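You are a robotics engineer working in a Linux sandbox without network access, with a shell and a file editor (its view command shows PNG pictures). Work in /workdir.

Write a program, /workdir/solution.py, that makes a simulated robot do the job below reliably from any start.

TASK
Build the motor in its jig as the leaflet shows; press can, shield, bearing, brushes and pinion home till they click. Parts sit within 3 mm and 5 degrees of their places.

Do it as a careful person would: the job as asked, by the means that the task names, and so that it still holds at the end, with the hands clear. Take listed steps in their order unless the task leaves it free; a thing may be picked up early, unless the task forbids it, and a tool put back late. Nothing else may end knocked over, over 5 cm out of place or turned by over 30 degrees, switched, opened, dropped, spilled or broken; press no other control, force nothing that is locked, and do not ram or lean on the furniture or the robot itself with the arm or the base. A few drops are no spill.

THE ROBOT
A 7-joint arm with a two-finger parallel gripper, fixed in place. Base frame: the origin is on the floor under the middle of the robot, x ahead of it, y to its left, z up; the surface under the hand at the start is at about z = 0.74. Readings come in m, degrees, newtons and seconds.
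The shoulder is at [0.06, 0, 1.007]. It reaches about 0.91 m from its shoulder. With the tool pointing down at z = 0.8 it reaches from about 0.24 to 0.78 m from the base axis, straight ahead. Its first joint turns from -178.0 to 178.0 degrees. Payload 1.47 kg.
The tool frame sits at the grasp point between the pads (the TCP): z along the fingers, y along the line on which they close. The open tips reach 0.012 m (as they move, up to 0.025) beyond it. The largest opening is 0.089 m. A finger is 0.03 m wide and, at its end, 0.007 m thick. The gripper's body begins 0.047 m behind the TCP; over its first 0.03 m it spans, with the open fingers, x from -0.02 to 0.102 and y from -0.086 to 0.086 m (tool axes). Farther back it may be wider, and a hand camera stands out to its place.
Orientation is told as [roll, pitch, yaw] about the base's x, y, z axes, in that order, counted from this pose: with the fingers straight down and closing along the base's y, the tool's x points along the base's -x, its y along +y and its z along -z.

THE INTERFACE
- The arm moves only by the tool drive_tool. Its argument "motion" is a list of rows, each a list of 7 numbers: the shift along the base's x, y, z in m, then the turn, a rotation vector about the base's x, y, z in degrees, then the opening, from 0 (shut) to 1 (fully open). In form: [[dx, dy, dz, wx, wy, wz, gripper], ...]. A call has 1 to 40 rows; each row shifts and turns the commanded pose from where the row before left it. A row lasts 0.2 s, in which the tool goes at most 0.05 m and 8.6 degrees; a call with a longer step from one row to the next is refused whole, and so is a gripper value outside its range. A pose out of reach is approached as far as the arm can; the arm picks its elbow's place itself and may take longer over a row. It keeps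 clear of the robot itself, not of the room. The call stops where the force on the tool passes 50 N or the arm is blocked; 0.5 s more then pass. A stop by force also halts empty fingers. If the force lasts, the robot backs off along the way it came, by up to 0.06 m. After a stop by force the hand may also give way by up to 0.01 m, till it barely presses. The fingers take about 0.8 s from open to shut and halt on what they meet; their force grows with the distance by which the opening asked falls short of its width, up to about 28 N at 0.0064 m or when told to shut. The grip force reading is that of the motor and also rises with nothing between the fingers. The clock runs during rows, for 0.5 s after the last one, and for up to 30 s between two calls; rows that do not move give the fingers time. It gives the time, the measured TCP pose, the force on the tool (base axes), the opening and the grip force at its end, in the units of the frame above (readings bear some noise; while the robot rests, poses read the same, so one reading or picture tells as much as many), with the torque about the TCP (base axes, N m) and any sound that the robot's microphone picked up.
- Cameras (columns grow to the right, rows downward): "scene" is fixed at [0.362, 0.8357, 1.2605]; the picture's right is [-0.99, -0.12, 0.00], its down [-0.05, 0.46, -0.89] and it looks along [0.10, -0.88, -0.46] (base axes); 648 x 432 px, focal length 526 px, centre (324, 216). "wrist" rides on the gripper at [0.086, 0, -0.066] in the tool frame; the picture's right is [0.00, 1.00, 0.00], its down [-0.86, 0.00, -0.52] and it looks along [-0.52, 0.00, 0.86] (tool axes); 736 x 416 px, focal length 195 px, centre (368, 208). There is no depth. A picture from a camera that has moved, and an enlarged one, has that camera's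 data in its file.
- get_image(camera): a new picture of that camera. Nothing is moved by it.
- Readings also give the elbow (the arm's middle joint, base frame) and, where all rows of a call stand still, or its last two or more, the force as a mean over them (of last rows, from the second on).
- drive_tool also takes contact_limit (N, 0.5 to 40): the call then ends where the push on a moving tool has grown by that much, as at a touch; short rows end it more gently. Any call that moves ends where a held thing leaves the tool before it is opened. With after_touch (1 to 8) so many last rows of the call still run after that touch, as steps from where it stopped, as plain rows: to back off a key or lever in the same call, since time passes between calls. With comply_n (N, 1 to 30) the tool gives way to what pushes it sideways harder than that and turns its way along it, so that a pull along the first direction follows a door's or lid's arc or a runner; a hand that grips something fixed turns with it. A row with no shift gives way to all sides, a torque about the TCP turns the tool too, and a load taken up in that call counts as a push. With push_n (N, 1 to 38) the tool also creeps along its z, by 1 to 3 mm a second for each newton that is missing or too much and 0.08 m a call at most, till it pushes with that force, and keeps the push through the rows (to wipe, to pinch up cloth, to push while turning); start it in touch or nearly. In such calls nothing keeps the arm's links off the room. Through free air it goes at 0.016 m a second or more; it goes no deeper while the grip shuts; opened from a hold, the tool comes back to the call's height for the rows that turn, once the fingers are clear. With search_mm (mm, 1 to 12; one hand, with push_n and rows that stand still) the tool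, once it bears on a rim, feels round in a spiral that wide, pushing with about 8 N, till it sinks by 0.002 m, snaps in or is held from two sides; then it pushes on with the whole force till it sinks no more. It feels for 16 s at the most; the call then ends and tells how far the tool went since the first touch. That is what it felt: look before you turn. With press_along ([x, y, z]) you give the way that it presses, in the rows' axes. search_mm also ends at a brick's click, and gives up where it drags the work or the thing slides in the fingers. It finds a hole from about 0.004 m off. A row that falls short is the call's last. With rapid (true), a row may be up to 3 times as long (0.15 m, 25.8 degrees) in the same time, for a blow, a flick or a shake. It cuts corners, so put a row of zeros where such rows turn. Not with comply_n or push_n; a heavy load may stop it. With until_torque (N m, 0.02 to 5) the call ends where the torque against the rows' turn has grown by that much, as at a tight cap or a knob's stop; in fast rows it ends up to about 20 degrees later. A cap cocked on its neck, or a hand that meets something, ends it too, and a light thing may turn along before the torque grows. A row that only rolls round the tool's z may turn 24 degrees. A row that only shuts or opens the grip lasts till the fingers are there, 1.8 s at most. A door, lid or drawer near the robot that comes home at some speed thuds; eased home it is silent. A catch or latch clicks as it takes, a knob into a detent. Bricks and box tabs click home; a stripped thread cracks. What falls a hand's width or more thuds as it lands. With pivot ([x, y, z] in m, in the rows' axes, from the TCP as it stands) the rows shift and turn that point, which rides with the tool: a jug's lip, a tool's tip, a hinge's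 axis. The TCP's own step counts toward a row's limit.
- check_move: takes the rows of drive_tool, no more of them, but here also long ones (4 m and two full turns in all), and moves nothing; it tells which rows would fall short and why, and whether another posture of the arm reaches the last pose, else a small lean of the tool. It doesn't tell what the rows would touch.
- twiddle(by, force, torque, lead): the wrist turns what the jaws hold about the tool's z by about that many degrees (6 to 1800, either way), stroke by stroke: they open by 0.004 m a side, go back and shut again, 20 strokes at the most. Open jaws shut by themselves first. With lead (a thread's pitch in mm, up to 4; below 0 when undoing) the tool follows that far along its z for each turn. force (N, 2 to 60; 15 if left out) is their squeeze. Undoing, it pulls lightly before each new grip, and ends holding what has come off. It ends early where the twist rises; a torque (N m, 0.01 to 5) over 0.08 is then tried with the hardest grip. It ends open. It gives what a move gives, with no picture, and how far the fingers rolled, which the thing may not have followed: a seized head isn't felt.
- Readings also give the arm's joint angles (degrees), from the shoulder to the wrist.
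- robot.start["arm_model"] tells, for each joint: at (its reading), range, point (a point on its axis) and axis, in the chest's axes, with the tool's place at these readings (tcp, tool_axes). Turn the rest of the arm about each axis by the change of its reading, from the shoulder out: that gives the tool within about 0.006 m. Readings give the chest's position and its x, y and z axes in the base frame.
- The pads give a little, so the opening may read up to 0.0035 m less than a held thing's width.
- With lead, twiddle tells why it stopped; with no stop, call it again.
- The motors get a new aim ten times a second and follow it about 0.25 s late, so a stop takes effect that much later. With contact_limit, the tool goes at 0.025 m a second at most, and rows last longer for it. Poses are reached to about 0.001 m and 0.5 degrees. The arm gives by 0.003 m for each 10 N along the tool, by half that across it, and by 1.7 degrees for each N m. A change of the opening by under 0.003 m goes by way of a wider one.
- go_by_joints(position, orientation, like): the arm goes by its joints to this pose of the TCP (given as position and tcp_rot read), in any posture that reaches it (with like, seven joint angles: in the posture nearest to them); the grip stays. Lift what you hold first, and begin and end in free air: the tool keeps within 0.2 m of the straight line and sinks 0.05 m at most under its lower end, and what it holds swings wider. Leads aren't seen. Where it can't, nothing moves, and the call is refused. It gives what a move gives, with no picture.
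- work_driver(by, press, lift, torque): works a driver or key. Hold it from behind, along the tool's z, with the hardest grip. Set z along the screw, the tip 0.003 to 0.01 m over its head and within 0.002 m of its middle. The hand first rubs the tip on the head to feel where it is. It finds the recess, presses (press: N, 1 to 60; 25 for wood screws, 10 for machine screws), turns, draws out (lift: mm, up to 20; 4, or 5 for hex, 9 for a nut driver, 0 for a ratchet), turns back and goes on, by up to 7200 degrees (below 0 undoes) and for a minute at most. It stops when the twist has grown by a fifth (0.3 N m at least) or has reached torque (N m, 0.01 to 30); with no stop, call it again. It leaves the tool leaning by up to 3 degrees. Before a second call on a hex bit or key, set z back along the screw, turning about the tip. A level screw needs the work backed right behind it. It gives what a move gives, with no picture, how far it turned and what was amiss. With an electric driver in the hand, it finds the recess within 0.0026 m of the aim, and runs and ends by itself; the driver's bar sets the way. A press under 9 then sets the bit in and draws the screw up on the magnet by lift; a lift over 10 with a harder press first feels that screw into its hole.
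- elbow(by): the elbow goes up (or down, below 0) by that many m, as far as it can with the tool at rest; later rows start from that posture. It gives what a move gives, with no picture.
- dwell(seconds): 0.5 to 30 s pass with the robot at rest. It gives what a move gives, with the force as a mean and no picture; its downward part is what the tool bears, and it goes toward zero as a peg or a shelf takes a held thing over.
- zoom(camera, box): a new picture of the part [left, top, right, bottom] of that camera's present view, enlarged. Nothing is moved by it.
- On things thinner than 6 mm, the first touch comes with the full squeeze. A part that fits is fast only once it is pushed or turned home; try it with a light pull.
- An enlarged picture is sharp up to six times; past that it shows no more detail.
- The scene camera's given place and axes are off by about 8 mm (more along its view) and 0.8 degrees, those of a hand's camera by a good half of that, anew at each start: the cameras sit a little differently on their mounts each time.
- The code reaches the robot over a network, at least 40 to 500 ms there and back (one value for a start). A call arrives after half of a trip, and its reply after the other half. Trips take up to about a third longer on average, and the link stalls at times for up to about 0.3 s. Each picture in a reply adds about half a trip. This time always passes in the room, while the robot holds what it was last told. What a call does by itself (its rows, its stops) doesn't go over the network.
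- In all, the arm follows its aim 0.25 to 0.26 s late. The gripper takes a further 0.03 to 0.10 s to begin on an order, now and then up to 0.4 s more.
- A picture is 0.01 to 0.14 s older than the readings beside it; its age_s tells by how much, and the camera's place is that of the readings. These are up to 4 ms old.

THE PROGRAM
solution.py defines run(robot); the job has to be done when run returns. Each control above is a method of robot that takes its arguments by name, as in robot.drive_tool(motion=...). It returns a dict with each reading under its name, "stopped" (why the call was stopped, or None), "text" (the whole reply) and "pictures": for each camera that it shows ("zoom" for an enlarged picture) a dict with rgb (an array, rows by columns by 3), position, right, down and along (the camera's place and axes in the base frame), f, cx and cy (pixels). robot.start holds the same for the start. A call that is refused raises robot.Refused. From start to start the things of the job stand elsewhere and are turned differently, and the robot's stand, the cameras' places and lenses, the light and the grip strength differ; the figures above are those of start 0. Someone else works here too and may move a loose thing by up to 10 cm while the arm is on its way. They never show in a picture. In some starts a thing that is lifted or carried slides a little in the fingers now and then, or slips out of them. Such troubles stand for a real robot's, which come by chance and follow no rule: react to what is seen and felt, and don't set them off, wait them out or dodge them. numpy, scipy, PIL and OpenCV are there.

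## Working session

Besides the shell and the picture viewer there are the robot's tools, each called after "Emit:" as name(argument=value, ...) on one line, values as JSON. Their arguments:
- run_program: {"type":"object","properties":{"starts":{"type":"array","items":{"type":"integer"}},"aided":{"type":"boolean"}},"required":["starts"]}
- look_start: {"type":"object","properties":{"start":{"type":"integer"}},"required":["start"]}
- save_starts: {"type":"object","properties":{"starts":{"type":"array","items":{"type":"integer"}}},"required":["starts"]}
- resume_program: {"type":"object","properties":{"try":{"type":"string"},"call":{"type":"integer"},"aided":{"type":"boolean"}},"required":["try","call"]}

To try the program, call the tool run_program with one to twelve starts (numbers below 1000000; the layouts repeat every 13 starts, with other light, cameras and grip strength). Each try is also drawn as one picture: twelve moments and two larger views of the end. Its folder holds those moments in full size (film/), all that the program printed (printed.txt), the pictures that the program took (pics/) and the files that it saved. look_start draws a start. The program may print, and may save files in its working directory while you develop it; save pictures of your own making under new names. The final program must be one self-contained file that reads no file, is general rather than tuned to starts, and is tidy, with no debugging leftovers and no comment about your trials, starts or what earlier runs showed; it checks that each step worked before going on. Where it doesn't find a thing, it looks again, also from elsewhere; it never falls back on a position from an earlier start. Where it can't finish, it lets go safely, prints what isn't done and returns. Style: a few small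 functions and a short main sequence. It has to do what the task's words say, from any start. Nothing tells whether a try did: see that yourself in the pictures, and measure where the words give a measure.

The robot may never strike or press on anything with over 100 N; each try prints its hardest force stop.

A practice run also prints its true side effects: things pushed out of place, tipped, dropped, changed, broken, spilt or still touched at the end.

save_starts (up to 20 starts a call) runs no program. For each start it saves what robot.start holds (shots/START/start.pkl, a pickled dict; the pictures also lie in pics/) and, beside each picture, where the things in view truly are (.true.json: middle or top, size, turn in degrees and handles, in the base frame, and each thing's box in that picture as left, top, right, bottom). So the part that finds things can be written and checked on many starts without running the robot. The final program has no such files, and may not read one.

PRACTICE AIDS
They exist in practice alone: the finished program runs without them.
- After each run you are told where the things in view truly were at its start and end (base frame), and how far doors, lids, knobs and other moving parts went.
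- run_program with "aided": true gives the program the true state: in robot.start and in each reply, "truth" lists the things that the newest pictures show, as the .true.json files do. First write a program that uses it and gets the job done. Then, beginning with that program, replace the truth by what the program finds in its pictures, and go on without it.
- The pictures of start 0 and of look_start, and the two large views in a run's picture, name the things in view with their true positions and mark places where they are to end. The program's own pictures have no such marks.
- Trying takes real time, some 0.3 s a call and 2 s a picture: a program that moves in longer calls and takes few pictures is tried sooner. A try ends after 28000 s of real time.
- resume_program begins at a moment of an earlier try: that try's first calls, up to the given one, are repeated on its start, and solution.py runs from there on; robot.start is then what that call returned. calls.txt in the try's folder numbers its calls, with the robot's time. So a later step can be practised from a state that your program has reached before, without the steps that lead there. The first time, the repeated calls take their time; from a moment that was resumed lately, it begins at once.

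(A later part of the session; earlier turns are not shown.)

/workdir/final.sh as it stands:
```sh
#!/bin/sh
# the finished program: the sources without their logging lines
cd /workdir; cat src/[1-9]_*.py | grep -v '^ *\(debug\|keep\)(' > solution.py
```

```bash
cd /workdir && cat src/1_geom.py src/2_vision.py
```

```text
"""Builds the DC motor in its jig, in the order of the leaflet.

Parts are found by fitting the edges of their models to pictures from the hand's camera.
Each is taken, looked at in the fingers, and pressed in gently till it clicks or bottoms.
A part that has moved or fallen is sought again, and righted if need be.
Lengths are in mm, angles in degrees, poses are 4 x 4 matrices.
"""
import itertools
from collections import namedtuple

import cv2
import numpy as np
from numpy.linalg import inv, norm
from scipy.optimize import least_squares
from scipy.spatial.transform import Rotation


class Trouble(Exception):
    """A step did not work."""


# ---------------------------------------------------------------- poses

DOWN = np.diag([-1.0, 1.0, -1.0, 1.0])
UP = np.array([0.0, 0.0, 1.0])


def shift(x=0.0, y=0.0, z=0.0):
    pose = np.eye(4)
    pose[:3, 3] = x, y, z
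    return pose


def turn(x=0.0, y=0.0, z=0.0):
    pose = np.eye(4)
    pose[:3, :3] = cv2.Rodrigues(np.radians([x, y, z]))[0]
    return pose


def nudge(step):
    return shift(*step[:3]) @ turn(*step[3:])


def carry(pose, points):
    return np.asarray(points, float) @ pose[:3, :3].T + pose[:3, 3]


def gap(start, end):
    """The shift and the rotation vector, in base axes, from one pose to another."""
    rotation = Rotation.from_matrix(end[:3, :3] @ start[:3, :3].T)
    return np.r_[end[:3, 3] - start[:3, 3], rotation.as_rotvec(degrees=True)]


def unit(vector):
    return vector / norm(vector)


def heading(vector):
    return np.degrees(np.arctan2(vector[1], vector[0]))


def apart(angle, other):
    return abs((angle - other + 180) % 360 - 180)


def lean(pose):
    return np.degrees(np.arccos(np.clip(pose[2, 2], -1, 1)))


# ---------------------------------------------------------------- models

def arc(radius, z, start=0, end=360, x=0, y=0):
    count = int(np.radians(end - start) * radius) + 2
    angle = np.radians(np.linspace(start, end, count + 1))
    return np.c_[x + radius * np.cos(angle), y + radius * np.sin(angle), np.full(count + 1, z)]


def line(a, b):
    count = int(norm(np.subtract(b, a))) + 1
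    return a + np.linspace(0.06, 0.94, count + 1)[:, None] * np.subtract(b, a)


def frame(*corners):
    return [line(a, b) for a, b in zip(corners, corners[1:] + corners[:1])]


def square(half, z):
    return frame((half, half, z), (-half, half, z), (-half, -half, z), (half, -half, z))


def window(x, z, half_x, half_z, y):
    return frame((x - half_x, y, z - half_z), (x + half_x, y, z - half_z),
                 (x + half_x, y, z + half_z), (x - half_x, y, z + half_z))


def around(count, edges, first=0):
    return [carry(turn(z=first + 360 * k / count), edge) for k in range(count) for edge in edges]


def block_distance(points, half_x, half_y, corner, low, high):
    """Signed distance from an upright block with rounded corners."""
    x = np.abs(points[..., 0]) - half_x + corner
    y = np.abs(points[..., 1]) - half_y + corner
    side = np.hypot(x.clip(0), y.clip(0)) + np.maximum(x, y).clip(None, 0) - corner
    end = np.maximum(low - points[..., 2], points[..., 2] - high)
    return np.hypot(side.clip(0), end.clip(0)) + np.maximum(side, end).clip(None, 0)


def rod(radius, low, high):
    return radius, radius, radius, low, high


class Shape:
    """A thing's visible edges and its bulk, about its own z axis.

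    rings: (radius, z) of round edges; rods: (radius, low, high) of round walls;
    fillets: rounded edges, as the points on their axis and the step from there to their crest;
    under: edges that show once it has fallen over;
    hull: blocks that enclose it; hollow: blocks cut out of the hull;
    period: the turn after which it looks much the same, or 0 if it is round.
    """

    def __init__(self, hull, hollow=(), rings=(), rods=(), edges=(), fillets=(), under=(), period=0):
        self.hull, self.hollow, self.rods, self.fillets, self.period = hull, hollow, rods, fillets, period
        self.edges, self.under = [arc(*ring) for ring in rings] + list(edges), list(under)
        self.height = max(block[4] for block in hull)
        self.radius = max(np.hypot(x - c, y - c) + c for x, y, c, _, _ in hull)
        self.size, reach = max(2 * self.radius, self.height), self.radius + 4
        grid = np.mgrid[-reach:reach:4, -reach:reach:4, -3:self.height + 4:4].reshape(3, -1).T
        grid = grid[np.abs(self.distance(grid) - 2.1) < 2]
        slope = np.stack([self.distance(grid + step) - self.distance(grid) for step in np.eye(3) / 100])
        self.skin = grid - (100 * slope * self.distance(grid)).T

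    def distance(self, points):
        return np.min([block_distance(points, *block) for block in self.hull], axis=0)

    def contains(self, points):
        inside = self.distance(points) < -0.25
        for block in self.hollow:
            inside &= block_distance(points, *block) > 0.25
        return inside

    def outline(self, eye, upright):
        """Points on the edges that may show from eye, and the edges' directions."""
        edges = self.edges + ([] if upright else self.under)
        for radius, low, high in self.rods:
            spread = np.degrees(np.arccos(min(1, radius / norm(eye[:2]))))
            wall = line((radius, 0, low), (radius, 0, high))
            edges += [carry(turn(z=heading(eye) + side * spread), wall) for side in (1, -1)]
        for axis, crest in self.fillets:
            rim = np.cross(axis[-1] - axis[0], eye - axis[0])
            rim *= np.sign(rim @ crest) * norm(crest) / norm(rim)
            edges.append(axis + (rim if rim @ crest > 0.6 * crest @ crest else crest))
        points = np.vstack([(edge[1:] + edge[:-1]) / 2 for edge in edges])
        ways = np.vstack([np.diff(edge, axis=0) for edge in edges])
        stride = sum(map(len, self.edges)) // 450 + 1
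        return points[::stride], (ways / norm(ways, axis=1)[:, None])[::stride]


def jig_shape():
    guide = [line((r, -16, z), (r, 16, z)) for r, z in ((28.5, 20.2), (30.2, 28), (35, 28))]
    guide += [line((30.2, y, 28), (35, y, 28)) for y in (-16, 16)]
    screw = [arc(4.4, 10.5, x=39, y=y) for y in (-53, 53)]
    plate = frame((46.9, 61, 7.7), (-46.9, 61, 7.7), (-46.9, -61, 7.7), (46.9, -61, 7.7))
    return Shape([(47, 61, 0, 0, 8), (35, 35, 0, 0, 20), (35, 16, 0, 0, 28), (16, 35, 0, 0, 28)],
                 hollow=[(28.5, 28.5, 0, 20, 29), (30.2, 30.2, 0, 26, 29)],
                 edges=around(4, guide) + around(2, screw) + plate + square(35.1, 20.2), period=180)


def cap_shape():
    side = [line((27.8, -20, 33.6), (27.8, 20, 33.6)), arc(8, 33.6, 0, 90, 19.8, 19.8)]
    slot = window(0, 22.1, 4, 4, 27.9) + window(0, 22.1, 4.8, 4.8, 28)
    corner = line((19.8, 19.8, 0), (19.8, 19.8, 33.6))
    terminals = window(-8, 21.4, 4.3, 4.7, -28.1) + window(8, 21.4, 4.3, 4.7, -28.1)
    return Shape([(28, 28, 8, 0, 33.8), rod(25.2, 0, 38.6), rod(24, 0, 40)],
                 hollow=[rod(21.6, 33.9, 41), rod(10.7, 12, 41), rod(11.6, 33, 41)],
                 rings=[(25.2, 33.7), (25.2, 38.6), (23.9, 39.9), (21.7, 39.7), (21.5, 33.9),
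                        (11.85, 33.9), (10.65, 32.6)],
                 edges=around(4, side) + around(2, slot, 90) + around(2, terminals), period=90,
                 fillets=list(zip(around(4, [corner]), around(4, [(5.7, 5.7, 0)]))),
                 under=around(4, [edge - (0, 0, 33.4) for edge in side]))


def armature_shape():
    return Shape([rod(4, 0, 116), rod(10, 13, 31), rod(11, 33, 88.5), rod(16, 35, 85),
                  rod(18.6, 42, 82), rod(3, 116, 130)],
                 rings=[(3.2, 0), (10, 13.2), (10, 30.3), (18.5, 42), (18.5, 82), (17.1, 82),
                        (6, 89.7), (4, 89.9), (4, 115.2), (3, 129.4)],
                 rods=[(4, 1, 12), (10, 14, 30), (18.6, 42, 82), (4, 91, 115), (3, 117, 129)])


def brush_shape():
    edges = square(3.5, 18) + square(3.5, 24.1) + square(3.2, 31)
    edges += around(4, [line((3.45, 3.45, 18), (3.35, 3.35, 30.5))])
    c, k, low, top = 5.65, 1.27, 1.8, 16.2
    axes = [line((c, c, low), (c, c, top)), line((c, -c, low), (c, c, low)),
            line((c, -c, top), (c, c, top))]
    fillets = list(zip(around(4, axes), around(4, [(k, k, 0), (k, 0, -k), (k, 0, k)])))
    return Shape([(7.5, 7.5, 1.6, 1, 17), (6.5, 6.5, 1, 0, 18), (3.5, 3.5, 0.5, 0, 31)], edges=edges,
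                 fillets=fillets, period=90)


def can_shape():
    magnet = [arc(25.3, 52.1, -70, 70), arc(19.6, 49.4, -70, 70)]
    for angle in (-70, 70):
        ends = [line((25.3, 0, 52.1), (22.3, 0, 52.1)), line((22.3, 0, 52.1), (19.6, 0, 49.4)),
                line((19.6, 0, 49.4), (19.6, 0, 25))]
        magnet += around(1, ends, angle)
    label = [arc(28.5, z, -126, -54) for z in (16, 43)]
    label += [carry(turn(z=angle), line((28.5, 0, 16), (28.5, 0, 43))) for angle in (-126, -54)]
    return Shape([rod(28.4, 0, 60)],
                 hollow=[rod(26.1, 51, 61), rod(26.1, -1, 8), rod(19.6, -1, 61), (8, 26, 0, -1, 61)],
                 rings=[(28.3, 60), (26.15, 60), (28.4, 0)], rods=[(28.4, 1, 59)],
                 edges=around(2, magnet) + label, under=[arc(26.15, 0)], period=180)


def shield_shape():
    rib = [line((16.2, y, 17.2), (24.4, y, 13.4)) for y in (-1.5, 1.5)]
    return Shape([rod(25.5, 0, 6), rod(28.4, 5.2, 12.2), rod(27.8, 6, 13), rod(15.8, 6, 19)],
                 hollow=[rod(7.8, -1, 20), rod(21.6, -1, 5.2), rod(11.2, 13, 20), rod(12, 18.2, 20)],
                 rings=[(28.5, 5.2), (28.5, 12.1), (27.7, 12.9), (15.9, 12.9), (15.3, 19),
                        (12.05, 19), (11.2, 18), (7.8, 13)],
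                 rods=[(28.5, 5.5, 12)], edges=around(4, rib, 45), period=90,
                 under=[arc(*ring) for ring in ((25.2, 1.3), (23.9, 0), (21.7, 0.2), (7.8, 5.2))])


def pinion_shape():
    tooth = [line((6.9, side * 1.1, 15.2), (9.3, side * 0.3, 15)) for side in (1, -1)]
    flank = [line((9.3, 0, 1), (9.3, 0, 15))] + [edge * (1, 1, -1) + (0, 0, 16) for edge in tooth]
    return Shape([rod(9.4, 1, 15), rod(6.4, 0, 16)], hollow=[rod(3.1, -1, 17), rod(3.9, 15.2, 17)],
                 rings=[(6.42, 16), (3.9, 16), (3.13, 15.1)], edges=around(12, tooth), period=30,
                 under=around(12, flank) + [arc(6.42, 0), arc(3.9, 0)])


SHAPES = {
    "jig": jig_shape(),
    "stand": Shape([(36.5, 36.5, 4, 0, 32.3)], hollow=[rod(10.7, 0, 33)], rings=[(11.1, 32.2)],
                   edges=square(36.3, 32.1), period=90),
    "cap": cap_shape(),
    "armature": armature_shape(),
    "brush": brush_shape(),
    "can": can_shape(),
    "spacer": Shape([rod(7, 0, 9.5)], hollow=[rod(4.2, -1, 10), rod(4.8, 8.8, 10)],
                    rings=[(6.97, 9.1), (6.6, 9.5), (4.85, 9.5), (4.18, 8.7), (6.9, 0.2)],
                    rods=[(7, 0.5, 9)], under=[arc(4.85, 0)]),
    "shield": shield_shape(),
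    "bearing": Shape([rod(11, 0, 11)], hollow=[rod(4.15, -1, 12)],
                     rings=[(10.75, 10.95), (9.52, 11), (5.95, 11), (4.3, 10.9), (10.9, 0.2)],
                     rods=[(11, 0.5, 10.5)], under=[arc(9.52, 0), arc(4.3, 0.1)]),
    "pinion": pinion_shape(),
}


class Thing:
    """A named shape at a pose."""

    def __init__(self, name, pose):
        self.name, self.shape, self.pose = name, SHAPES[name], pose

    def at(self, pose):
        return Thing(self.name, pose)

    @property
    def middle(self):
        return carry(self.pose, (0, 0, self.shape.height / 2))

    @property
    def skin(self):
        return carry(self.pose, self.shape.skin)

    def moved(self, step, axes):
        """The thing after a step along and about these axes."""
        return self.at(axes @ nudge(step) @ inv(axes) @ self.pose)

    def spun(self, angles):
        """The thing turned about the upright through its middle by each of the angles."""
        return [self.moved((0, 0, 0, 0, 0, angle), shift(*self.middle)) for angle in angles]


def fingertip(width):
    """How far the tips reach beyond the TCP at this opening."""
    return np.sqrt(55 ** 2 - (width / 2 - 9) ** 2) - 29.6


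def hand_boxes(width):
    """The hand as boxes (low corner, high corner) in the tool frame, the fingers first."""
    tip, half = fingertip(width), width / 2
    finger = [((-15, half, tip - 38), (15, half + 7, tip)),
              ((-8, half + 7, tip - 38), (8, half + 13, tip - 6)),
              ((-14, half, tip - 56), (14, half + 28, tip - 38)),
              ((-14, half, -105), (14, min(half + 56, 87), tip - 56))]
    boxes = np.array(finger, float)
    mirrored = np.sort(boxes * (1, -1, 1), axis=1)
    body = [((-25, -50, -95), (25, 50, -54)), ((-38, -50, -160), (38, 50, -95)),
            ((-40, -40, -290), (40, 40, -160)), ((-57, -17, -135), (-25, 17, -74)),
            ((76, -20, -100), (110, 20, -50)), ((38, -8, -135), (80, 8, -88))]
    return np.vstack([boxes, mirrored, body])


# ---------------------------------------------------------------- vision

ON_BENCH = (50, 50, 0.3, 0.2, 0.2, 30)
STRAIN = 0.004
RAY = np.cumsum(np.linspace(0.6, 3.6, 56))


def pick_pixels(image, pixels, interpolation=cv2.INTER_LINEAR):
    pixels = pixels.astype(np.float32)
    return cv2.remap(image, pixels[..., 0], pixels[..., 1], interpolation,
                     borderMode=cv2.BORDER_REPLICATE)


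def edge_field(image):
    """At each pixel a vector at twice the angle of the edge's normal, of length 0 to 1."""
    dx, dy = (cv2.Sobel(image, cv2.CV_32F, *order, scale=0.125) for order in ((1, 0), (0, 1)))
    field = np.dstack([(dx * dx - dy * dy).sum(2), 2 * (dx * dy).sum(2)])
    field = cv2.GaussianBlur(field, (0, 0), 0.7)
    size = np.sqrt(norm(field, axis=2, keepdims=True)) + 1e-3
    return field / (size * (size + 2 + 2 * np.median(size)))


def doubled(normals):
    return np.c_[normals[:, 0] ** 2 - normals[:, 1] ** 2, 2 * normals[:, 0] * normals[:, 1]]


def stencil(pixels, values, size):
    """A small picture that holds the values at the pixels."""
    kernel = np.zeros((size[1], size[0], values.shape[1]), np.float32)
    column, row = np.round(pixels).astype(int).T
    np.add.at(kernel, (row, column), values / len(values))
    return kernel


class View:
    """A picture from the hand's camera, with the camera's pose and the hand's."""

    def __init__(self, picture, mount, tool, width):
        self.rgb, self.f = picture["rgb"], picture["f"]
        self.centre = np.array([picture["cx"], picture["cy"]]) - 0.5
        self.size = np.array(self.rgb.shape[1::-1])
        self.given = shift(*1000 * np.array(picture["position"]))
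        axes = np.array([picture["right"], picture["down"], picture["along"]]).T
        self.given[:3, :3] = Rotation.from_matrix(axes).as_matrix()
        self.pose, self.tool, self.width = self.given @ mount, tool, width
        self.tone = 16 * np.sqrt(self.rgb.astype(np.float32) + 4)
        self.smooth = cv2.GaussianBlur(self.tone, (0, 0), 0.8)
        self.field = edge_field(self.smooth)

    def project(self, points, pose=None):
        local = carry(inv(self.pose if pose is None else pose), points)
        return self.f * local[..., :2] / local[..., 2:].clip(1) + self.centre

    def ground(self, pixels, z):
        """Where the rays through these pixels meet the level z."""
        rays = np.c_[(pixels - self.centre) / self.f, np.ones(len(pixels))] @ self.pose[:3, :3].T
        return self.pose[:3, 3] + rays * ((z - self.pose[2, 3]) / rays[:, 2:].clip(None, -0.05))

    def clear_of_fingers(self, points):
        eye, local = carry(inv(self.tool), self.pose[:3, 3]), carry(inv(self.tool), points)
        boxes = hand_boxes(self.width)[:8, :, None] + np.array([-0.6, 0.6])[:, None, None]
        cuts = (boxes - eye) / (local - eye + 1e-9)
        enter, leave = cuts.min(1).max(2), cuts.max(1).min(2)
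        return ~((enter < leave) & (enter < 1) & (leave > 0)).any(0)

    def shows(self, points, blockers=()):
        """Which points are in the picture and hidden by no finger and none of the blockers."""
        pixels = self.project(points)
        seen = ((pixels > 4) & (pixels < self.size - 5)).all(1) & self.clear_of_fingers(points)
        ways = self.pose[:3, 3] - points
        ways /= norm(ways, axis=1)[:, None]
        for thing in blockers:
            aside = norm(np.cross(thing.middle - points, ways), axis=1)
            near = seen & (aside < np.hypot(thing.shape.radius, thing.shape.height / 2))
            rays = points[near, None] + RAY[:, None] * ways[near, None]
            seen[near] = ~thing.shape.contains(carry(inv(thing.pose), rays)).any(1)
        return seen

    def edges(self, thing, blockers=()):
        """The thing's visible edge points, in its own frame, and their normals in the picture."""
        points, ways = thing.shape.outline(carry(inv(thing.pose), self.pose[:3, 3]), lean(thing.pose) < 45)
        along = self.project(carry(thing.pose, points + ways)) - self.project(carry(thing.pose, points))
        normals = along[:, ::-1] * (-1, 1) / (norm(along, axis=1)[:, None] + 1e-9)
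        seen = self.shows(carry(thing.pose, points), [thing, *blockers])
        return points[seen], normals[seen]

    def support(self, thing, blockers=()):
        """How well the picture bears out each visible edge point, from -1 to 1."""
        points, normals = self.edges(thing, blockers)
        if len(points) == 0:
            return np.zeros(0)
        found = pick_pixels(self.field, self.project(carry(thing.pose, points))[None])[0]
        return (found * doubled(normals)).sum(1)

    def silhouette(self, things):
        mask = np.zeros(self.rgb.shape[:2], np.uint8)
        for thing in things:
            pixels = self.project(thing.skin).clip(-5000, 5000).astype(np.int32)
            cv2.fillConvexPoly(mask, cv2.convexHull(pixels), 1)
        return mask

    def nearest_edges(self, pixels, normals, reach):
        """The distance along each normal to the likeliest edge, and its weight."""
        steps = np.arange(-reach - 1.5, reach + 1.6, 0.5)
        track = pixels[:, None] + steps[:, None] * normals[:, None]
        along = 1.5 * normals[:, None, ::-1] * (-1, 1)
        profile = sum(pick_pixels(self.smooth, track + k * along, cv2.INTER_CUBIC) for k in (-1, 0, 1))
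        slope = norm(profile[:, 2:] - profile[:, :-2], axis=2) / 3
        before, peak, after, steps = slope[:, :-2], slope[:, 1:-1], slope[:, 2:], steps[2:-2]
        weight = (peak >= before) * (peak > after) * (peak > 2) * peak / (peak + 8)
        best = np.arange(len(pixels)), (weight * np.exp(-(steps / reach) ** 2)).argmax(1)
        bend = np.minimum(before - 2 * peak + after, -1e-6)[best]
        return steps[best[1]] + ((before - after)[best] / bend / 4).clip(-0.5, 0.5), weight[best]


def flow(view, points, thing, axes):
    """How the points' pixels change with each of the thing's six steps in these axes."""
    base = view.project(carry(thing.pose, points))
    return base, np.stack([(view.project(carry(thing.moved(step, axes).pose, points)) - base) * 100
                           for step in np.eye(6) / 100], axis=-1)


def refine(guess, step, views, axes, slack, blockers, reaches):
    """Improve a step that takes a guess onto the edges in the views."""
    stiffness = np.diag(slack ** -2)
    if not guess.shape.period:
        axis = guess.pose[:3, 2] @ axes[:3, :3]
        stiffness[3:, 3:] += 100 * np.outer(axis, axis)
    seen = [view.edges(guess.moved(step, axes), blockers) for view in views]
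    for reach in reaches:
        rows = [np.zeros((0, 8))]
        for view, (points, normals) in zip(views, seen):
            if len(points) > 10:
                pixels, change = flow(view, points, guess.moved(step, axes), axes)
                miss, weight = view.nearest_edges(pixels, normals, reach)
                rows.append(np.c_[np.einsum("ni,nij->nj", normals, change), miss,
                                  weight * 30 / len(points)])
        rows, more = np.vstack(rows), np.zeros(6)
        slopes, miss = rows[:, :6], rows[:, 6]
        for _ in range(5):
            weight = rows[:, 7] / (1 + ((miss - slopes @ more) / max(0.6, reach / 3)) ** 2)
            more = np.linalg.solve(slopes.T @ (slopes * weight[:, None]) + stiffness,
                                   slopes.T @ (weight * miss) - stiffness @ step)
        step = step + more
    return step


def score(thing, views, blockers=()):
    support = np.concatenate([view.support(thing, blockers) for view in views])
    return support.sum() / max(len(support), 25)


def proof(thing, views, blockers=()):
    """The weight of what speaks for a pose: edges that are there count for it, missing ones against."""
    return sum((view.support(thing, blockers) - 0.35).sum() for view in views)


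def slide(guesses, view, axes, slack, reach, blockers):
    """For each guess the shift, up to reach mm, at which its edges suit best; the best come first."""
    pixel = view.f / norm(guesses[0].middle - view.pose[:3, 3])
    scale = min(1.0, 110 / (pixel * guesses[0].shape.size))
    span = int(reach * pixel * scale) + 1
    small = cv2.resize(view.smooth, None, fx=scale, fy=scale, interpolation=cv2.INTER_AREA)
    field = cv2.copyMakeBorder(cv2.GaussianBlur(edge_field(small), (0, 0), 0.7),
                               *[span + 2] * 4, cv2.BORDER_CONSTANT)
    offsets = np.mgrid[-span:span + 1, -span:span + 1].T.reshape(-1, 2) / scale
    ranked = []
    for guess in guesses:
        points, normals = view.edges(guess, blockers)
        if len(points) < 15:
            continue
        pixels, change = flow(view, points, guess, axes)
        pixels = (pixels + 0.5) * scale + span + 1.5
        low, high = pixels.min(0).astype(int), pixels.max(0).astype(int) + 2
        patch = field[low[1] - span:high[1] + span, low[0] - span:high[0] + span]
        fits = cv2.matchTemplate(patch, stencil(pixels - low, doubled(normals), high - low), cv2.TM_CCORR)
        strains = offsets @ np.linalg.pinv(change.mean(0)[:, :3] * slack[:3]).T
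        fits = fits.ravel() - STRAIN * (strains ** 2).sum(1)
        ranked.append((fits.max(), guess, np.r_[strains[fits.argmax()] * slack[:3], 0, 0, 0]))
    return [entry[1:] for entry in sorted(ranked, key=lambda entry: -entry[0])]


def locate(guesses, views, slack=ON_BENCH, reach=12, blockers=(), axes=None):
    """The thing near one of the guesses that suits the views best, and its score.

    slack is the thing's likely leeway along and about the axes, by default upright ones.
    """
    axes, slack = shift(*guesses[0].middle) if axes is None else axes, np.array(slack, float)
    starts = slide(guesses, views[0], axes, slack, reach, blockers)[:3]
    results = [(0.0, guesses[0], 0.0)]
    for guess, step in starts + [(guesses[0], np.zeros(6))] * (len(guesses) == 1):
        for reaches in (7, 5, 4), (4, 3, 2, 1.5):
            step = refine(guess, step, views, axes, slack, blockers, reaches)
        thing = guess.moved(step, axes)
        fit = score(thing, views, blockers)
        results.append((fit - STRAIN * ((step / slack) ** 2).sum(), thing, fit))
    return max(results, key=lambda result: result[0])[1:]
```

```bash
cd /workdir && cat src/3_arm.py src/4_survey.py src/5_plan.py
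```

```text
# ---------------------------------------------------------------- arm

FULL_WIDTH = 88.7
PLAY = 12
STILL = np.zeros(6)
JOINT_LOW = np.array([-150, -100, -1, 18, -130, -85, -160])
JOINT_HIGH = np.array([150, 105, 1, 174, 130, 165, 160])


class Chain:
    """The arm's kinematics, with the elbow straight above the line from shoulder to wrist."""

    def __init__(self, start):
        model, chest = start["arm_model"], shift(*1000 * np.array(start["chest position"]))
        chest[:3, :3] = np.array(start["chest axes"]).T
        self.rest = np.array(model["at"])
        self.points = carry(chest, 1000 * np.array(model["point"]))
        self.axes = np.array(model["axis"]) @ chest[:3, :3].T
        tool = shift(*1000 * np.array(model["tcp"]))
        tool[:3, :3] = np.array(model["tool_axes"]).T
        self.tool = chest @ tool

    def forward(self, joints):
        """The tool's pose, and a point on each joint's axis and its direction."""
        link, points, axes = np.eye(4), [], []
        for point, axis, angle in zip(self.points, self.axes, joints - self.rest):
            points.append(link[:3, :3] @ point + link[:3, 3])
            axes.append(link[:3, :3] @ axis)
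            joint = turn(*axis * angle)
            joint[:3, 3] = point - joint[:3, :3] @ point
            link = link @ joint
        return link @ self.tool, np.array(points), np.array(axes)

    def solve(self, pose, loosely=False):
        """Joint angles for a tool pose, or None where it is out of easy reach."""
        wrist = carry(pose, (0, 0, -250))
        joints = np.array([heading(wrist - self.points[0]), 25, 0, 95, 0, 60, 0.0])
        twist = self.forward(joints)[0][:3, :3].T @ pose[:3, :3]
        joints[6] = heading((twist[0, 0] + twist[1, 1], twist[1, 0] - twist[0, 1]))
        for _ in range(25):
            tool, points, axes = self.forward(joints)
            miss = gap(tool, pose) * (1, 1, 1, 5, 5, 5)
            if norm(miss) < 0.5:
                joints[6] = (joints[6] + 180) % 360 - 180
                return joints if loosely or ((JOINT_LOW < joints) & (joints < JOINT_HIGH)).all() else None
            slopes = np.r_[np.radians(np.cross(axes, tool[:3, 3] - points)).T, 5 * axes.T]
            slopes[:, 2] = 0
            step = slopes.T @ np.linalg.solve(slopes @ slopes.T + 0.02 * np.eye(6), miss)
            joints += step * min(1, 25 / np.abs(step).max())
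        return None


class Arm:
    """Moves the hand, and looks through its camera."""

    def __init__(self, robot):
        self.robot, self.reading = robot, robot.start
        self.chain = Chain(robot.start)
        self.opening, self.span = 1.0, 0.0
        self.clicked, self.joints = False, 0
        self.mount = np.eye(4)
        self.lens = View(robot.start["pictures"]["wrist"], self.mount, self.tool, self.width)
        self.camera = inv(self.tool) @ self.lens.given

    @property
    def tool(self):
        pose = shift(*1000 * np.array(self.reading["position"]))
        pose[:3, :3] = Rotation.from_euler("xyz", self.reading["tcp_rot"], degrees=True).as_matrix()
        return pose @ DOWN

    @property
    def width(self):
        return 1000 * self.reading["width"]

    @property
    def force(self):
        return np.array(self.reading.get("mean force") or self.reading["wrist_force"])

    @property
    def holding(self):
        """Whether the fingers are shut on something as wide as the span."""
        return -4.5 < self.width - self.span < 2

    def ask(self, control, **arguments):
        """Call the robot and listen: a snap is a joint made, a pop one that has come apart."""
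        try:
            reply = getattr(self.robot, control)(**arguments)
        except self.robot.Refused as refusal:
            raise Trouble(f"the robot refused: {refusal}")
        heard = str(reply.get("heard"))
        snaps = heard.count("snap") + heard.count("click")
        self.clicked |= snaps > 0
        self.joints += snaps - heard.count("pop")
        return reply

    def call(self, control, **arguments):
        self.reading = self.ask(control, **arguments)
        return self.reading["stopped"]

    def rows(self, steps, **options):
        """Run steps of (mm, degrees); returns why they were stopped, or None."""
        motion = [[*map(float, step[:3] / 1000), *map(float, step[3:]), self.opening] for step in steps]
        for first in range(0, len(motion), 40):
            stopped = self.call("drive_tool", motion=motion[first:first + 40], **options)
            if stopped:
                return stopped
        return None

    def drive(self, *poses, pace=30, rest=2, **options):
        """Go through tool poses in straight lines, by pace mm a row at most."""
        steps = []
        for start, end in zip((self.tool, *poses), poses):
            way = gap(start, end)
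            count = int(max(norm(way[:3]) / pace, norm(way[3:]) / 7)) + 1
            steps += [way / count] * count
        return self.rows(steps + [STILL] * rest, **options)

    def settle(self, goal):
        """Make up what a move fell short by."""
        for _ in range(3):
            if norm(gap(self.tool, goal) * (1, 1, 1, 0.7, 0.7, 0.7)) < 0.7:
                return
            if self.drive(goal):
                break
        if norm(gap(self.tool, goal)) > 2.5:
            raise Trouble("the hand did not get to its place")

    def rise(self, height):
        """Lift the hand straight up till its tips are at this height."""
        tips = carry(self.tool, (0, 0, 25))
        if tips[2] < height:
            self.drive(shift(z=height - tips[2]) @ self.tool, rest=0)

    def swing(self, goal):
        """Go to a tool pose by the joints; both ends must be in free air."""
        joints = None if goal is None else self.chain.solve(goal)
        if joints is None:
            raise Trouble("a pose is out of reach")
        angles = Rotation.from_matrix((goal @ DOWN)[:3, :3]).as_euler("xyz", degrees=True)
        return self.call("go_by_joints", position=(goal[:3, 3] / 1000).tolist(),
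                         orientation=angles.tolist(), like=joints.tolist())

    def grip(self, width):
        self.opening = float(np.clip(width / FULL_WIDTH, 0, 1))
        self.rows([STILL] * 2)

    def zoom(self, low, high):
        """An enlarged picture of this part of the camera's view."""
        half = np.maximum((high - low) / 2, self.lens.size / 12)
        half = np.minimum(half, self.lens.size / 2)
        middle = np.clip((low + high) / 2, half, self.lens.size - half)
        box = np.round([*(middle - half), *(middle + half)]).astype(int).tolist()
        picture = self.ask("zoom", camera="wrist", box=box)["pictures"]["zoom"]
        return View(picture, self.mount, self.tool, self.width)

    def look(self, points, margin):
        """A picture of these points with margin mm round them."""
        camera = self.tool @ self.camera @ self.mount
        pixels = self.lens.project(points, camera)
        spare = margin * self.lens.f / carry(inv(camera), points)[:, 2:].clip(30)
        return self.zoom((pixels - spare).min(0), (pixels + spare).max(0))

    def aimed(self, point, distance, azimuth, slant, off_axis=0):
        """The tool pose whose camera sees a point from this azimuth and slant off the upright."""
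        sight = turn(z=azimuth) @ turn(y=slant)
        camera = shift(*point) @ sight @ shift(z=distance) @ turn(y=off_axis) @ turn(x=180) @ turn(z=90)
        return camera @ inv(self.camera)


# ---------------------------------------------------------------- survey

KIT = {"cap": 1, "armature": 1, "brush": 2, "can": 1, "spacer": 1, "shield": 1, "bearing": 1,
       "pinion": 1, "stand": 1}
HUES = {"red": (-12, 11), "brass": (11, 64), "blue": (200, 255)}
TINTS = {"brush": "red", "armature": "brass", "spacer": "brass", "pinion": "brass", "stand": "blue"}
# The tilts at which a part may rest, the usual one first; some parts are alike at both ends.
RESTS = {"cap": (0, 90, 180), "armature": (90, 0), "brush": (90, 0), "can": (0, 90), "spacer": (0, 90),
         "shield": (0, 90, 180), "bearing": (0, 90), "pinion": (0, 90), "stand": (0,)}
# Where the search for the jig begins.
WORK_AREA = (560, 200, 740)


def fallen(thing):
    """By how many quarter turns a thing is off its usual way up."""
    return round(abs(lean(thing.pose) - RESTS[thing.name][0]) / 90)


def least_fit(name):
    return 0.25 if name == "armature" else 0.4


def swell(mask, size):
    return cv2.dilate(mask, np.ones((size, size), np.uint8))


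def opened(mask, size):
    return cv2.morphologyEx(mask, cv2.MORPH_OPEN, np.ones((size, size), np.uint8))


def tinted(view, tint):
    hsv = cv2.cvtColor(view.rgb.astype(np.float32) / 255, cv2.COLOR_RGB2HSV)
    first, last = HUES[tint]
    return ((hsv[..., 0] - first) % 360 < last - first) & (hsv[..., 1] > 0.42) & (hsv[..., 2] > 0.1)


def clutter(view):
    """Where an overview shows something other than the bare mat."""
    tone = np.log(cv2.GaussianBlur(view.rgb.astype(np.float32), (0, 0), 0.9) + 12)
    steep = cv2.morphologyEx(tone, cv2.MORPH_GRADIENT, np.ones((4, 4), np.uint8)).max(2) > 0.24
    areas = cv2.connectedComponents(opened(1 - steep.astype(np.uint8), 7), connectivity=4)[1]
    return (areas != np.bincount(areas.ravel())[1:].argmax() + 1).astype(np.uint8)


def set_down(thing, point):
    """The thing, turned as it is, with its middle over a point and its foot at that height."""
    return thing.at(shift(*np.subtract(point, (*thing.middle[:2], thing.skin[:, 2].min()))) @ thing.pose)


def resting(name, point, tilt):
    """Guesses at how a thing with this tilt rests at a point."""
    thing = set_down(Thing(name, turn(y=tilt) @ turn(z=15 * (name == "pinion"))), point)
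    step = min(10, 330 / thing.shape.size)
    return thing.spun(np.arange(0, 360 if tilt == 90 else max(thing.shape.period, 1), step))


def find_jig(view):
    """The jig, with its x axis away from the robot, and the score of that fit."""
    radius = np.hypot(*np.mgrid[-45:46, -45:46]) * (view.pose[2, 3] - WORK_AREA[2] - 28) / view.f
    band = np.exp(-((radius - 33) / 6) ** 2).astype(np.float32)
    guides = cv2.filter2D(tinted(view, "brass").astype(np.float32), -1, band)
    x, y, _ = view.ground(np.array([cv2.minMaxLoc(guides)[3]]), WORK_AREA[2] + 28)[0]
    guesses = Thing("jig", shift(x, y, WORK_AREA[2])).spun(heading((x, y)) + np.arange(-88, 90, 4))
    return locate(guesses, [view], (30, 30, 10, 0.5, 0.5, 30), reach=35)


def fit_mount(views, jigs, level=None):
    """The camera's offset on its mount and the jig's pose that agree best with all views."""
    corners = np.vstack(around(4, [[(45, 55, 8), (32, 0, 28)]]))
    seen = [view.project(carry(jig.pose, corners)) for view, jig in zip(views, jigs)]

    def jig_pose(x):
        return shift(x[6], x[7], level or x[8]) @ turn(z=x[9])

    def misses(x):
        pixels = [view.project(carry(jig_pose(x), corners), view.given @ nudge(x[:6])) for view in views]
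        return np.r_[np.ravel(np.subtract(pixels, seen)), x[:3] / 10, x[3:6]]

    start = np.r_[np.zeros(6), jigs[0].pose[:3, 3], heading(jigs[0].pose[:, 0])]
    best = least_squares(misses, start, loss="soft_l1")
    return nudge(best.x[:6]), jig_pose(best.x), np.median(np.abs(best.fun))


def overview(arm, point):
    """A wide picture from high over a point, with the fingers left out."""
    poses = (arm.aimed(point, 390, 0, slant, 18) for slant in range(0, -65, -8))
    arm.rise(point[2] + 230)
    arm.swing(next((pose for pose in poses if arm.chain.solve(pose) is not None), None))
    arm.drive(arm.tool)
    return arm.zoom(np.array([155, 0]), np.array([581, 241]))


def circle_jig(arm):
    """Find the jig and look at it from all round; returns the views and the jig as seen in each."""
    for aside in 0, 120, -120, 240, -240, -400:
        jig, fit = find_jig(overview(arm, np.add(WORK_AREA, (0, aside, 0))))
        if fit < 0.4:
            continue
        views, jigs, bearing = [], [], heading(jig.middle)
        for azimuth, slant, side in ((-135, 31, 0), (-70, 52, 0), (0, 20, 100), (0, 20, -100),
                                     (70, 8, 0), (135, 42, 0)):
            point = jig.middle + turn(z=bearing)[:3, :3] @ (0, side, 6)
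            pose = arm.aimed(point, 205, bearing + azimuth, slant, 6)
            if arm.chain.solve(pose) is not None:
                arm.swing(pose)
                arm.drive(pose)
                view = arm.look(jig.middle[None], 70)
                seen, fit = locate([jig], [view], (30, 30, 30, 3, 3, 5), reach=20)
                if fit > 0.3:
                    views.append(view)
                    jigs.append(seen)
        if len(views) >= 4 and fit_mount(views, jigs)[2] < 1:
            return views, jigs
    raise Trouble("the jig was not found")


class Bench:
    """What is known to be where: the jig with what is built in it, loose things, the leaflet."""

    def __init__(self, arm, jig):
        self.arm, self.jig = arm, jig
        self.built, self.loose, self.walls = [jig], [], np.zeros((0, 3))
        self.held, self.origin, self.lost, self.upset = None, None, [], set()
        self.spots = [carry(jig.pose, (x, y, 0))
                      for x, y in ((-130, -170), (130, -170), (130, 170), (-130, 170))]
        self.spots += [carry(jig.pose, (x, y, 0))
                       for x, y in ((0, 0), (0, 380), (-200, 0), (200, 0), (0, -380))]

    @property
    def level(self):
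        return self.jig.pose[2, 3]

    def others(self, *things):
        return [other for other in self.built + self.loose if other not in things]

    def spare(self, name):
        """How many of these parts are not yet built in."""
        return KIT[name] - sum(thing.name == name for thing in self.built)

    def note(self, thing):
        """Add a loose thing, in place of the one that was seen longest ago."""
        kin = [other for other in self.loose if other.name == thing.name]
        stale = kin[:max(0, len(kin) + 1 - self.spare(thing.name))]
        self.loose = [other for other in self.loose if other not in stale] + [thing]

    def lose(self, thing):
        """Take a thing off the map; the next search begins where it was."""
        self.loose = [other for other in self.loose if other is not thing]
        self.lost = [thing]

    def missing(self, known):
        return [name for name in KIT if sum(thing.name == name for thing in known) < self.spare(name)]

    def identify(self, region, names):
        """Enlarge a region of points on a floor and tell which of the named things rests there."""
        view, middle = self.arm.look(region, 30), (region.min(0) + region.max(0)) / 2
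        extent, known = np.ptp(region, axis=0).max(), self.others()
        tints = {tint: tinted(view, tint) for tint in HUES}
        best, best_rank = None, 0
        for name in names:
            size = SHAPES[name].size
            if size > 1.8 * extent or (name in TINTS and tints[TINTS[name]].sum() < 150):
                continue
            fits = [locate(resting(name, middle, tilt), [view], ON_BENCH, max(10, extent / 2), known)
                    for tilt in RESTS[name][:None if name in self.upset else 1]]
            debug("  tilts", name, [(round(lean(t.pose)), round(f, 2), round(proof(t, [view], self.others()))) for t, f in fits])
            thing, fit = max(fits, key=lambda fit: proof(fit[0], [view], known) + 3 * (fit is fits[0]))
            mask = view.silhouette([thing]) > 0
            shares = {tint: where[mask].sum() / (mask.sum() + 1) for tint, where in tints.items()}
            tint = max(shares, key=shares.get) if max(shares.values()) > 0.08 else None
            rank = fit * min(1, size / extent) ** 0.7 * (tint == TINTS.get(name)) * (fit > least_fit(name))
            debug("  id", name, round(lean(thing.pose)), round(fit, 2), tint, round(rank, 2), round(extent))
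            if rank > best_rank:
                best, best_rank = thing, rank
        keep(view, [best] if best else [], "id")
        return best

    def survey(self, point):
        """Bring the map up to date round a point; returns the loose things that were seen."""
        view = overview(self.arm, (*point[:2], self.level))
        mask, seen = clutter(view), []
        for thing in list(self.loose):
            if view.shows(thing.skin, self.others(thing)).mean() > 0.7:
                self.loose.remove(thing)
                if swell(mask, 3)[view.silhouette([thing]) > 0].mean() > 0.93 or self.still_there(thing):
                    self.loose.append(thing)
                    seen.append(thing)
        mask[swell(view.silhouette(self.others()), 11) > 0] = 0
        self.map_walls(view, mask)
        while (region := self.next_patch(view, mask)) is not None:
            thing = self.identify(region, self.missing(seen))
            if thing:
                self.note(thing)
                seen.append(thing)
                mask[swell(view.silhouette([thing]), 11) > 0] = 0
        keep(view, self.others(), "survey")
        return seen

    def survey_jig(self):
        """Look on the jig for what is not on the map; returns what was seen."""
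        overview(self.arm, self.jig.pose[:3, 3])
        for floor in 20, 8:
            region = carry(self.jig.pose, [(-40, -40, floor), (40, 40, floor)])
            if thing := self.identify(region, self.missing(self.loose)):
                self.note(thing)
                return [thing]
        return []

    def still_there(self, thing):
        view = self.arm.look(thing.skin, 12)
        return locate([thing], [view], reach=3, blockers=self.others(thing))[1] > least_fit(thing.name)

    def map_walls(self, view, mask):
        """Take big patches beyond the jig, such as the leaflet, out of the mask as steep slopes."""
        big = opened(mask, 75)
        mask[swell(big, 25) > 0] = 0
        rows, columns = 6 * np.array(np.nonzero(big[::6, ::6]))
        points = view.ground(np.c_[columns, rows], self.level)
        depth = cv2.distanceTransform(big, cv2.DIST_L2, 3)[rows, columns]
        points[:, 2] += (5 + 2 * depth * (view.pose[2, 3] - self.level) / view.f).clip(0, 270)
        self.walls = points[carry(inv(self.jig.pose), points)[:, 0] > 80]

    def next_patch(self, view, mask):
        """The points on the bench under the largest whole patch in the mask that is not yet tried."""
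        while True:
            _, labels, boxes, _ = cv2.connectedComponentsWithStats(opened((mask == 1).astype(np.uint8), 7))
            if len(boxes) == 1:
                return None
            label = boxes[1:, 4].argmax() + 1
            mask[labels == label] = 2
            corner, size = boxes[label, :2], boxes[label, 2:4]
            if corner.min() > 0 and (corner + size < view.size).all() and size.max() > 9:
                region = view.ground(np.argwhere(labels == label)[:, ::-1], self.level + 8)
                return region - (0, 0, 8)


# ---------------------------------------------------------------- planning

# Where on its axis a part is pinched, how wide it is there, how far below that the fingers
# reach, and how far the hand rolls round the axis to reach a far, lying part; the best come first.
Pinch = namedtuple("Pinch", "height width depth roll", defaults=[0])
PINCHES = {
    "cap": [Pinch(22, 55.6, 12.5), Pinch(26, 55.6, 8)],
    "armature": [Pinch(66, 37.2, 15.5), Pinch(66, 37.2, 9), Pinch(15, 20, 7.5, 28), Pinch(66, 37.2, 4, 25),
                 Pinch(15, 20, 4, 38)],
    "brush": [Pinch(0, 15, 5.8), Pinch(9, 15, 5)],
    "can": [Pinch(44, 56.8, 14), Pinch(30, 56.8, 12), Pinch(30, 56.8, 10, 20), Pinch(30, 56.8, 5, 33)],
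    "spacer": [Pinch(5.5, 14, 3.3)],
    "shield": [Pinch(9.3, 56.9, 3.8), Pinch(9.3, 56.9, 7, 28)],
    "bearing": [Pinch(8.8, 22, 2), Pinch(6, 22, 3.5)],
    "pinion": [Pinch(9, 18.8, 5.5)],
}
FLATS = {"cap": range(0, 360, 90), "brush": range(0, 360, 90), "pinion": range(15, 360, 30)}
LEANS = (0, 15, 30, 45)
Move = namedtuple("Move", "tool width goal")


def box_distance(points, boxes):
    """Each point's signed distance from the nearest of the boxes."""
    outside = np.abs(points[:, None] - boxes.mean(1)) - np.ptp(boxes, axis=1) / 2
    return (norm(outside.clip(0), axis=2) + outside.max(2).clip(None, 0)).min(1)


def way_up(tool):
    """The steepest direction that lies in the plane of the pads."""
    return unit(UP - tool[2, 1] * tool[:3, 1])


class Room:
    """The obstacles round the hand, as points that each want a margin kept."""

    def __init__(self, bench, *left_out, extra=()):
        things = [*bench.others(*left_out), *extra]
        parts = [(thing.skin, 0.4 if thing in bench.built else 3) for thing in things]
        parts += [(bench.walls, 8)]
        self.points = np.vstack([points for points, _ in parts])
        self.margins = np.concatenate([np.full(len(points), margin) for points, margin in parts])
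        self.chain, self.eye, self.level = bench.arm.chain, bench.arm.camera[:3, 3], bench.level

    def round_hand(self, tool, width, floor=1):
        """The free space under the hand and beside it."""
        boxes = hand_boxes(width)
        lowest = carry(tool, boxes.mean(1))[:, 2] - np.ptp(boxes, axis=1) @ np.abs(tool[2, :3]) / 2
        local = carry(inv(tool), self.points)
        near = (np.abs(local - (25, 0, -130)) < (110, 110, 185)).all(1)
        beside = box_distance(local[near], boxes) - self.margins[near]
        return lowest.min() - self.level - floor, beside.min(initial=25)

    def round_thing(self, thing, floor=0):
        near = norm(self.points - thing.middle, axis=1) < thing.shape.size + 25
        distance = thing.shape.distance(carry(inv(thing.pose), self.points[near]))
        return thing.skin[:, 2].min() - self.level - floor, (distance - self.margins[near]).min(initial=25)

    def round_arm(self, tool):
        """The free space round the forearm and wrist; negative where the pose is out of reach."""
        joints = self.chain.solve(tool)
        if joints is None:
            return -1
        spine = np.linspace(*self.chain.forward(joints)[1][3:5], 9)
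        nearest = norm(self.points[::3, None] - spine, axis=2).min()
        return min(nearest, spine[:, 2].min() - self.level) - 62

    def ease(self, tool, width, way):
        """How much room a hand has that comes to a pose along a way, closes and opens; at most 12."""
        worst = 12
        for part, play in (0, 0), (0, PLAY), (0.3, PLAY), (1, PLAY):
            under, beside = self.round_hand(shift(*np.multiply(way, part)) @ tool, width + play)
            worst = min(worst, beside, under if under < 0 else 12)
            if worst < 0:
                return worst
        return min(worst, self.round_arm(tool), self.round_arm(shift(z=110) @ tool))

    def blind(self, tool, point):
        """Whether something stands between the camera and a point."""
        sight = np.linspace(carry(tool, self.eye), point, 30)[:-3]
        return norm(self.points[::2, None] - sight, axis=2).min() < 5

    def raised(self, tool, width, held):
        """The lowest pose over this one at which the hand and what it holds pass over all."""
        while min(*self.round_hand(tool, width, 58),
                  *(self.round_thing(held.at(tool @ held.pose), 58) if held else ())) < 12:
            tool = shift(z=10) @ tool
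        return tool


def grasps(thing, pinch, tilt):
    """Tool poses that pinch a resting part across its axis, with the hand leaning by tilt."""
    depth, sine, cosine = pinch.depth, np.sin(np.radians(max(tilt, 0.1))), np.cos(np.radians(tilt))
    ahead = (min(depth * cosine / sine, (30 - depth * sine) / cosine) - depth * sine / cosine) / 2
    if abs(lean(thing.pose) - 90) < 45:
        yaws = heading(thing.pose[:, 2]) + np.array([0, 180])
    elif pinch.roll:
        yaws = []
    else:
        yaws = heading(thing.pose[:, 1]) + np.array(FLATS.get(thing.name, range(0, 360, 15)))
    point, tip = carry(thing.pose, (0, 0, pinch.height)), fingertip(pinch.width)
    return [shift(*point) @ turn(z=yaw) @ turn(x=roll) @ shift(-side * ahead, 0, -depth)
            @ turn(y=-side * tilt) @ shift(side * 15, 0, tip) @ DOWN
            for yaw in yaws for roll in {pinch.roll, -pinch.roll} for side in (1, -1)[:1 + (tilt > 0)]]


def twist(tool):
    """How far the hand is turned from facing straight out from the robot."""
    return apart(heading(tool[:, 0]), heading(tool[:, 3]))


def plan(room, thing, goals, way, tilts):
    """The best move that takes a part to one of its goals, which it enters against a way; or None.

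    goals gives the part's possible poses for a hold, that is its pose in the tool's frame.
    """
    options, steepest = [], max(52, *tilts) + 1
    for pinch, tilt in itertools.product(PINCHES[thing.name], tilts):
        takes = [(room.ease(tool, pinch.width, 60 * way_up(tool)), tool)
                 for tool in grasps(thing, pinch, tilt)
                 if box_distance(carry(inv(tool), thing.skin), hand_boxes(pinch.width)).min() > -2]
        for ease, tool in sorted(takes, key=lambda take: -take[0]):
            hold = inv(tool) @ thing.pose
            for goal in goals(hold) if ease >= 0 and len(options) < 13 else ():
                put, over = goal @ inv(hold), thing.at(shift(*way) @ goal).middle
                if lean(put @ DOWN) < steepest and (there := room.ease(put, pinch.width, way)) >= 0:
                    merit = min(ease, 8) + min(there, 8) - twist(put) / 30
                    merit -= 5 * room.blind(shift(z=35) @ tool, thing.middle)
                    if not room.blind(shift(*way) @ put, over):
                        options.append((merit, Move(tool, pinch.width, goal)))
        if options:
            return max(options, key=lambda option: option[0])[1]
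    return None
```

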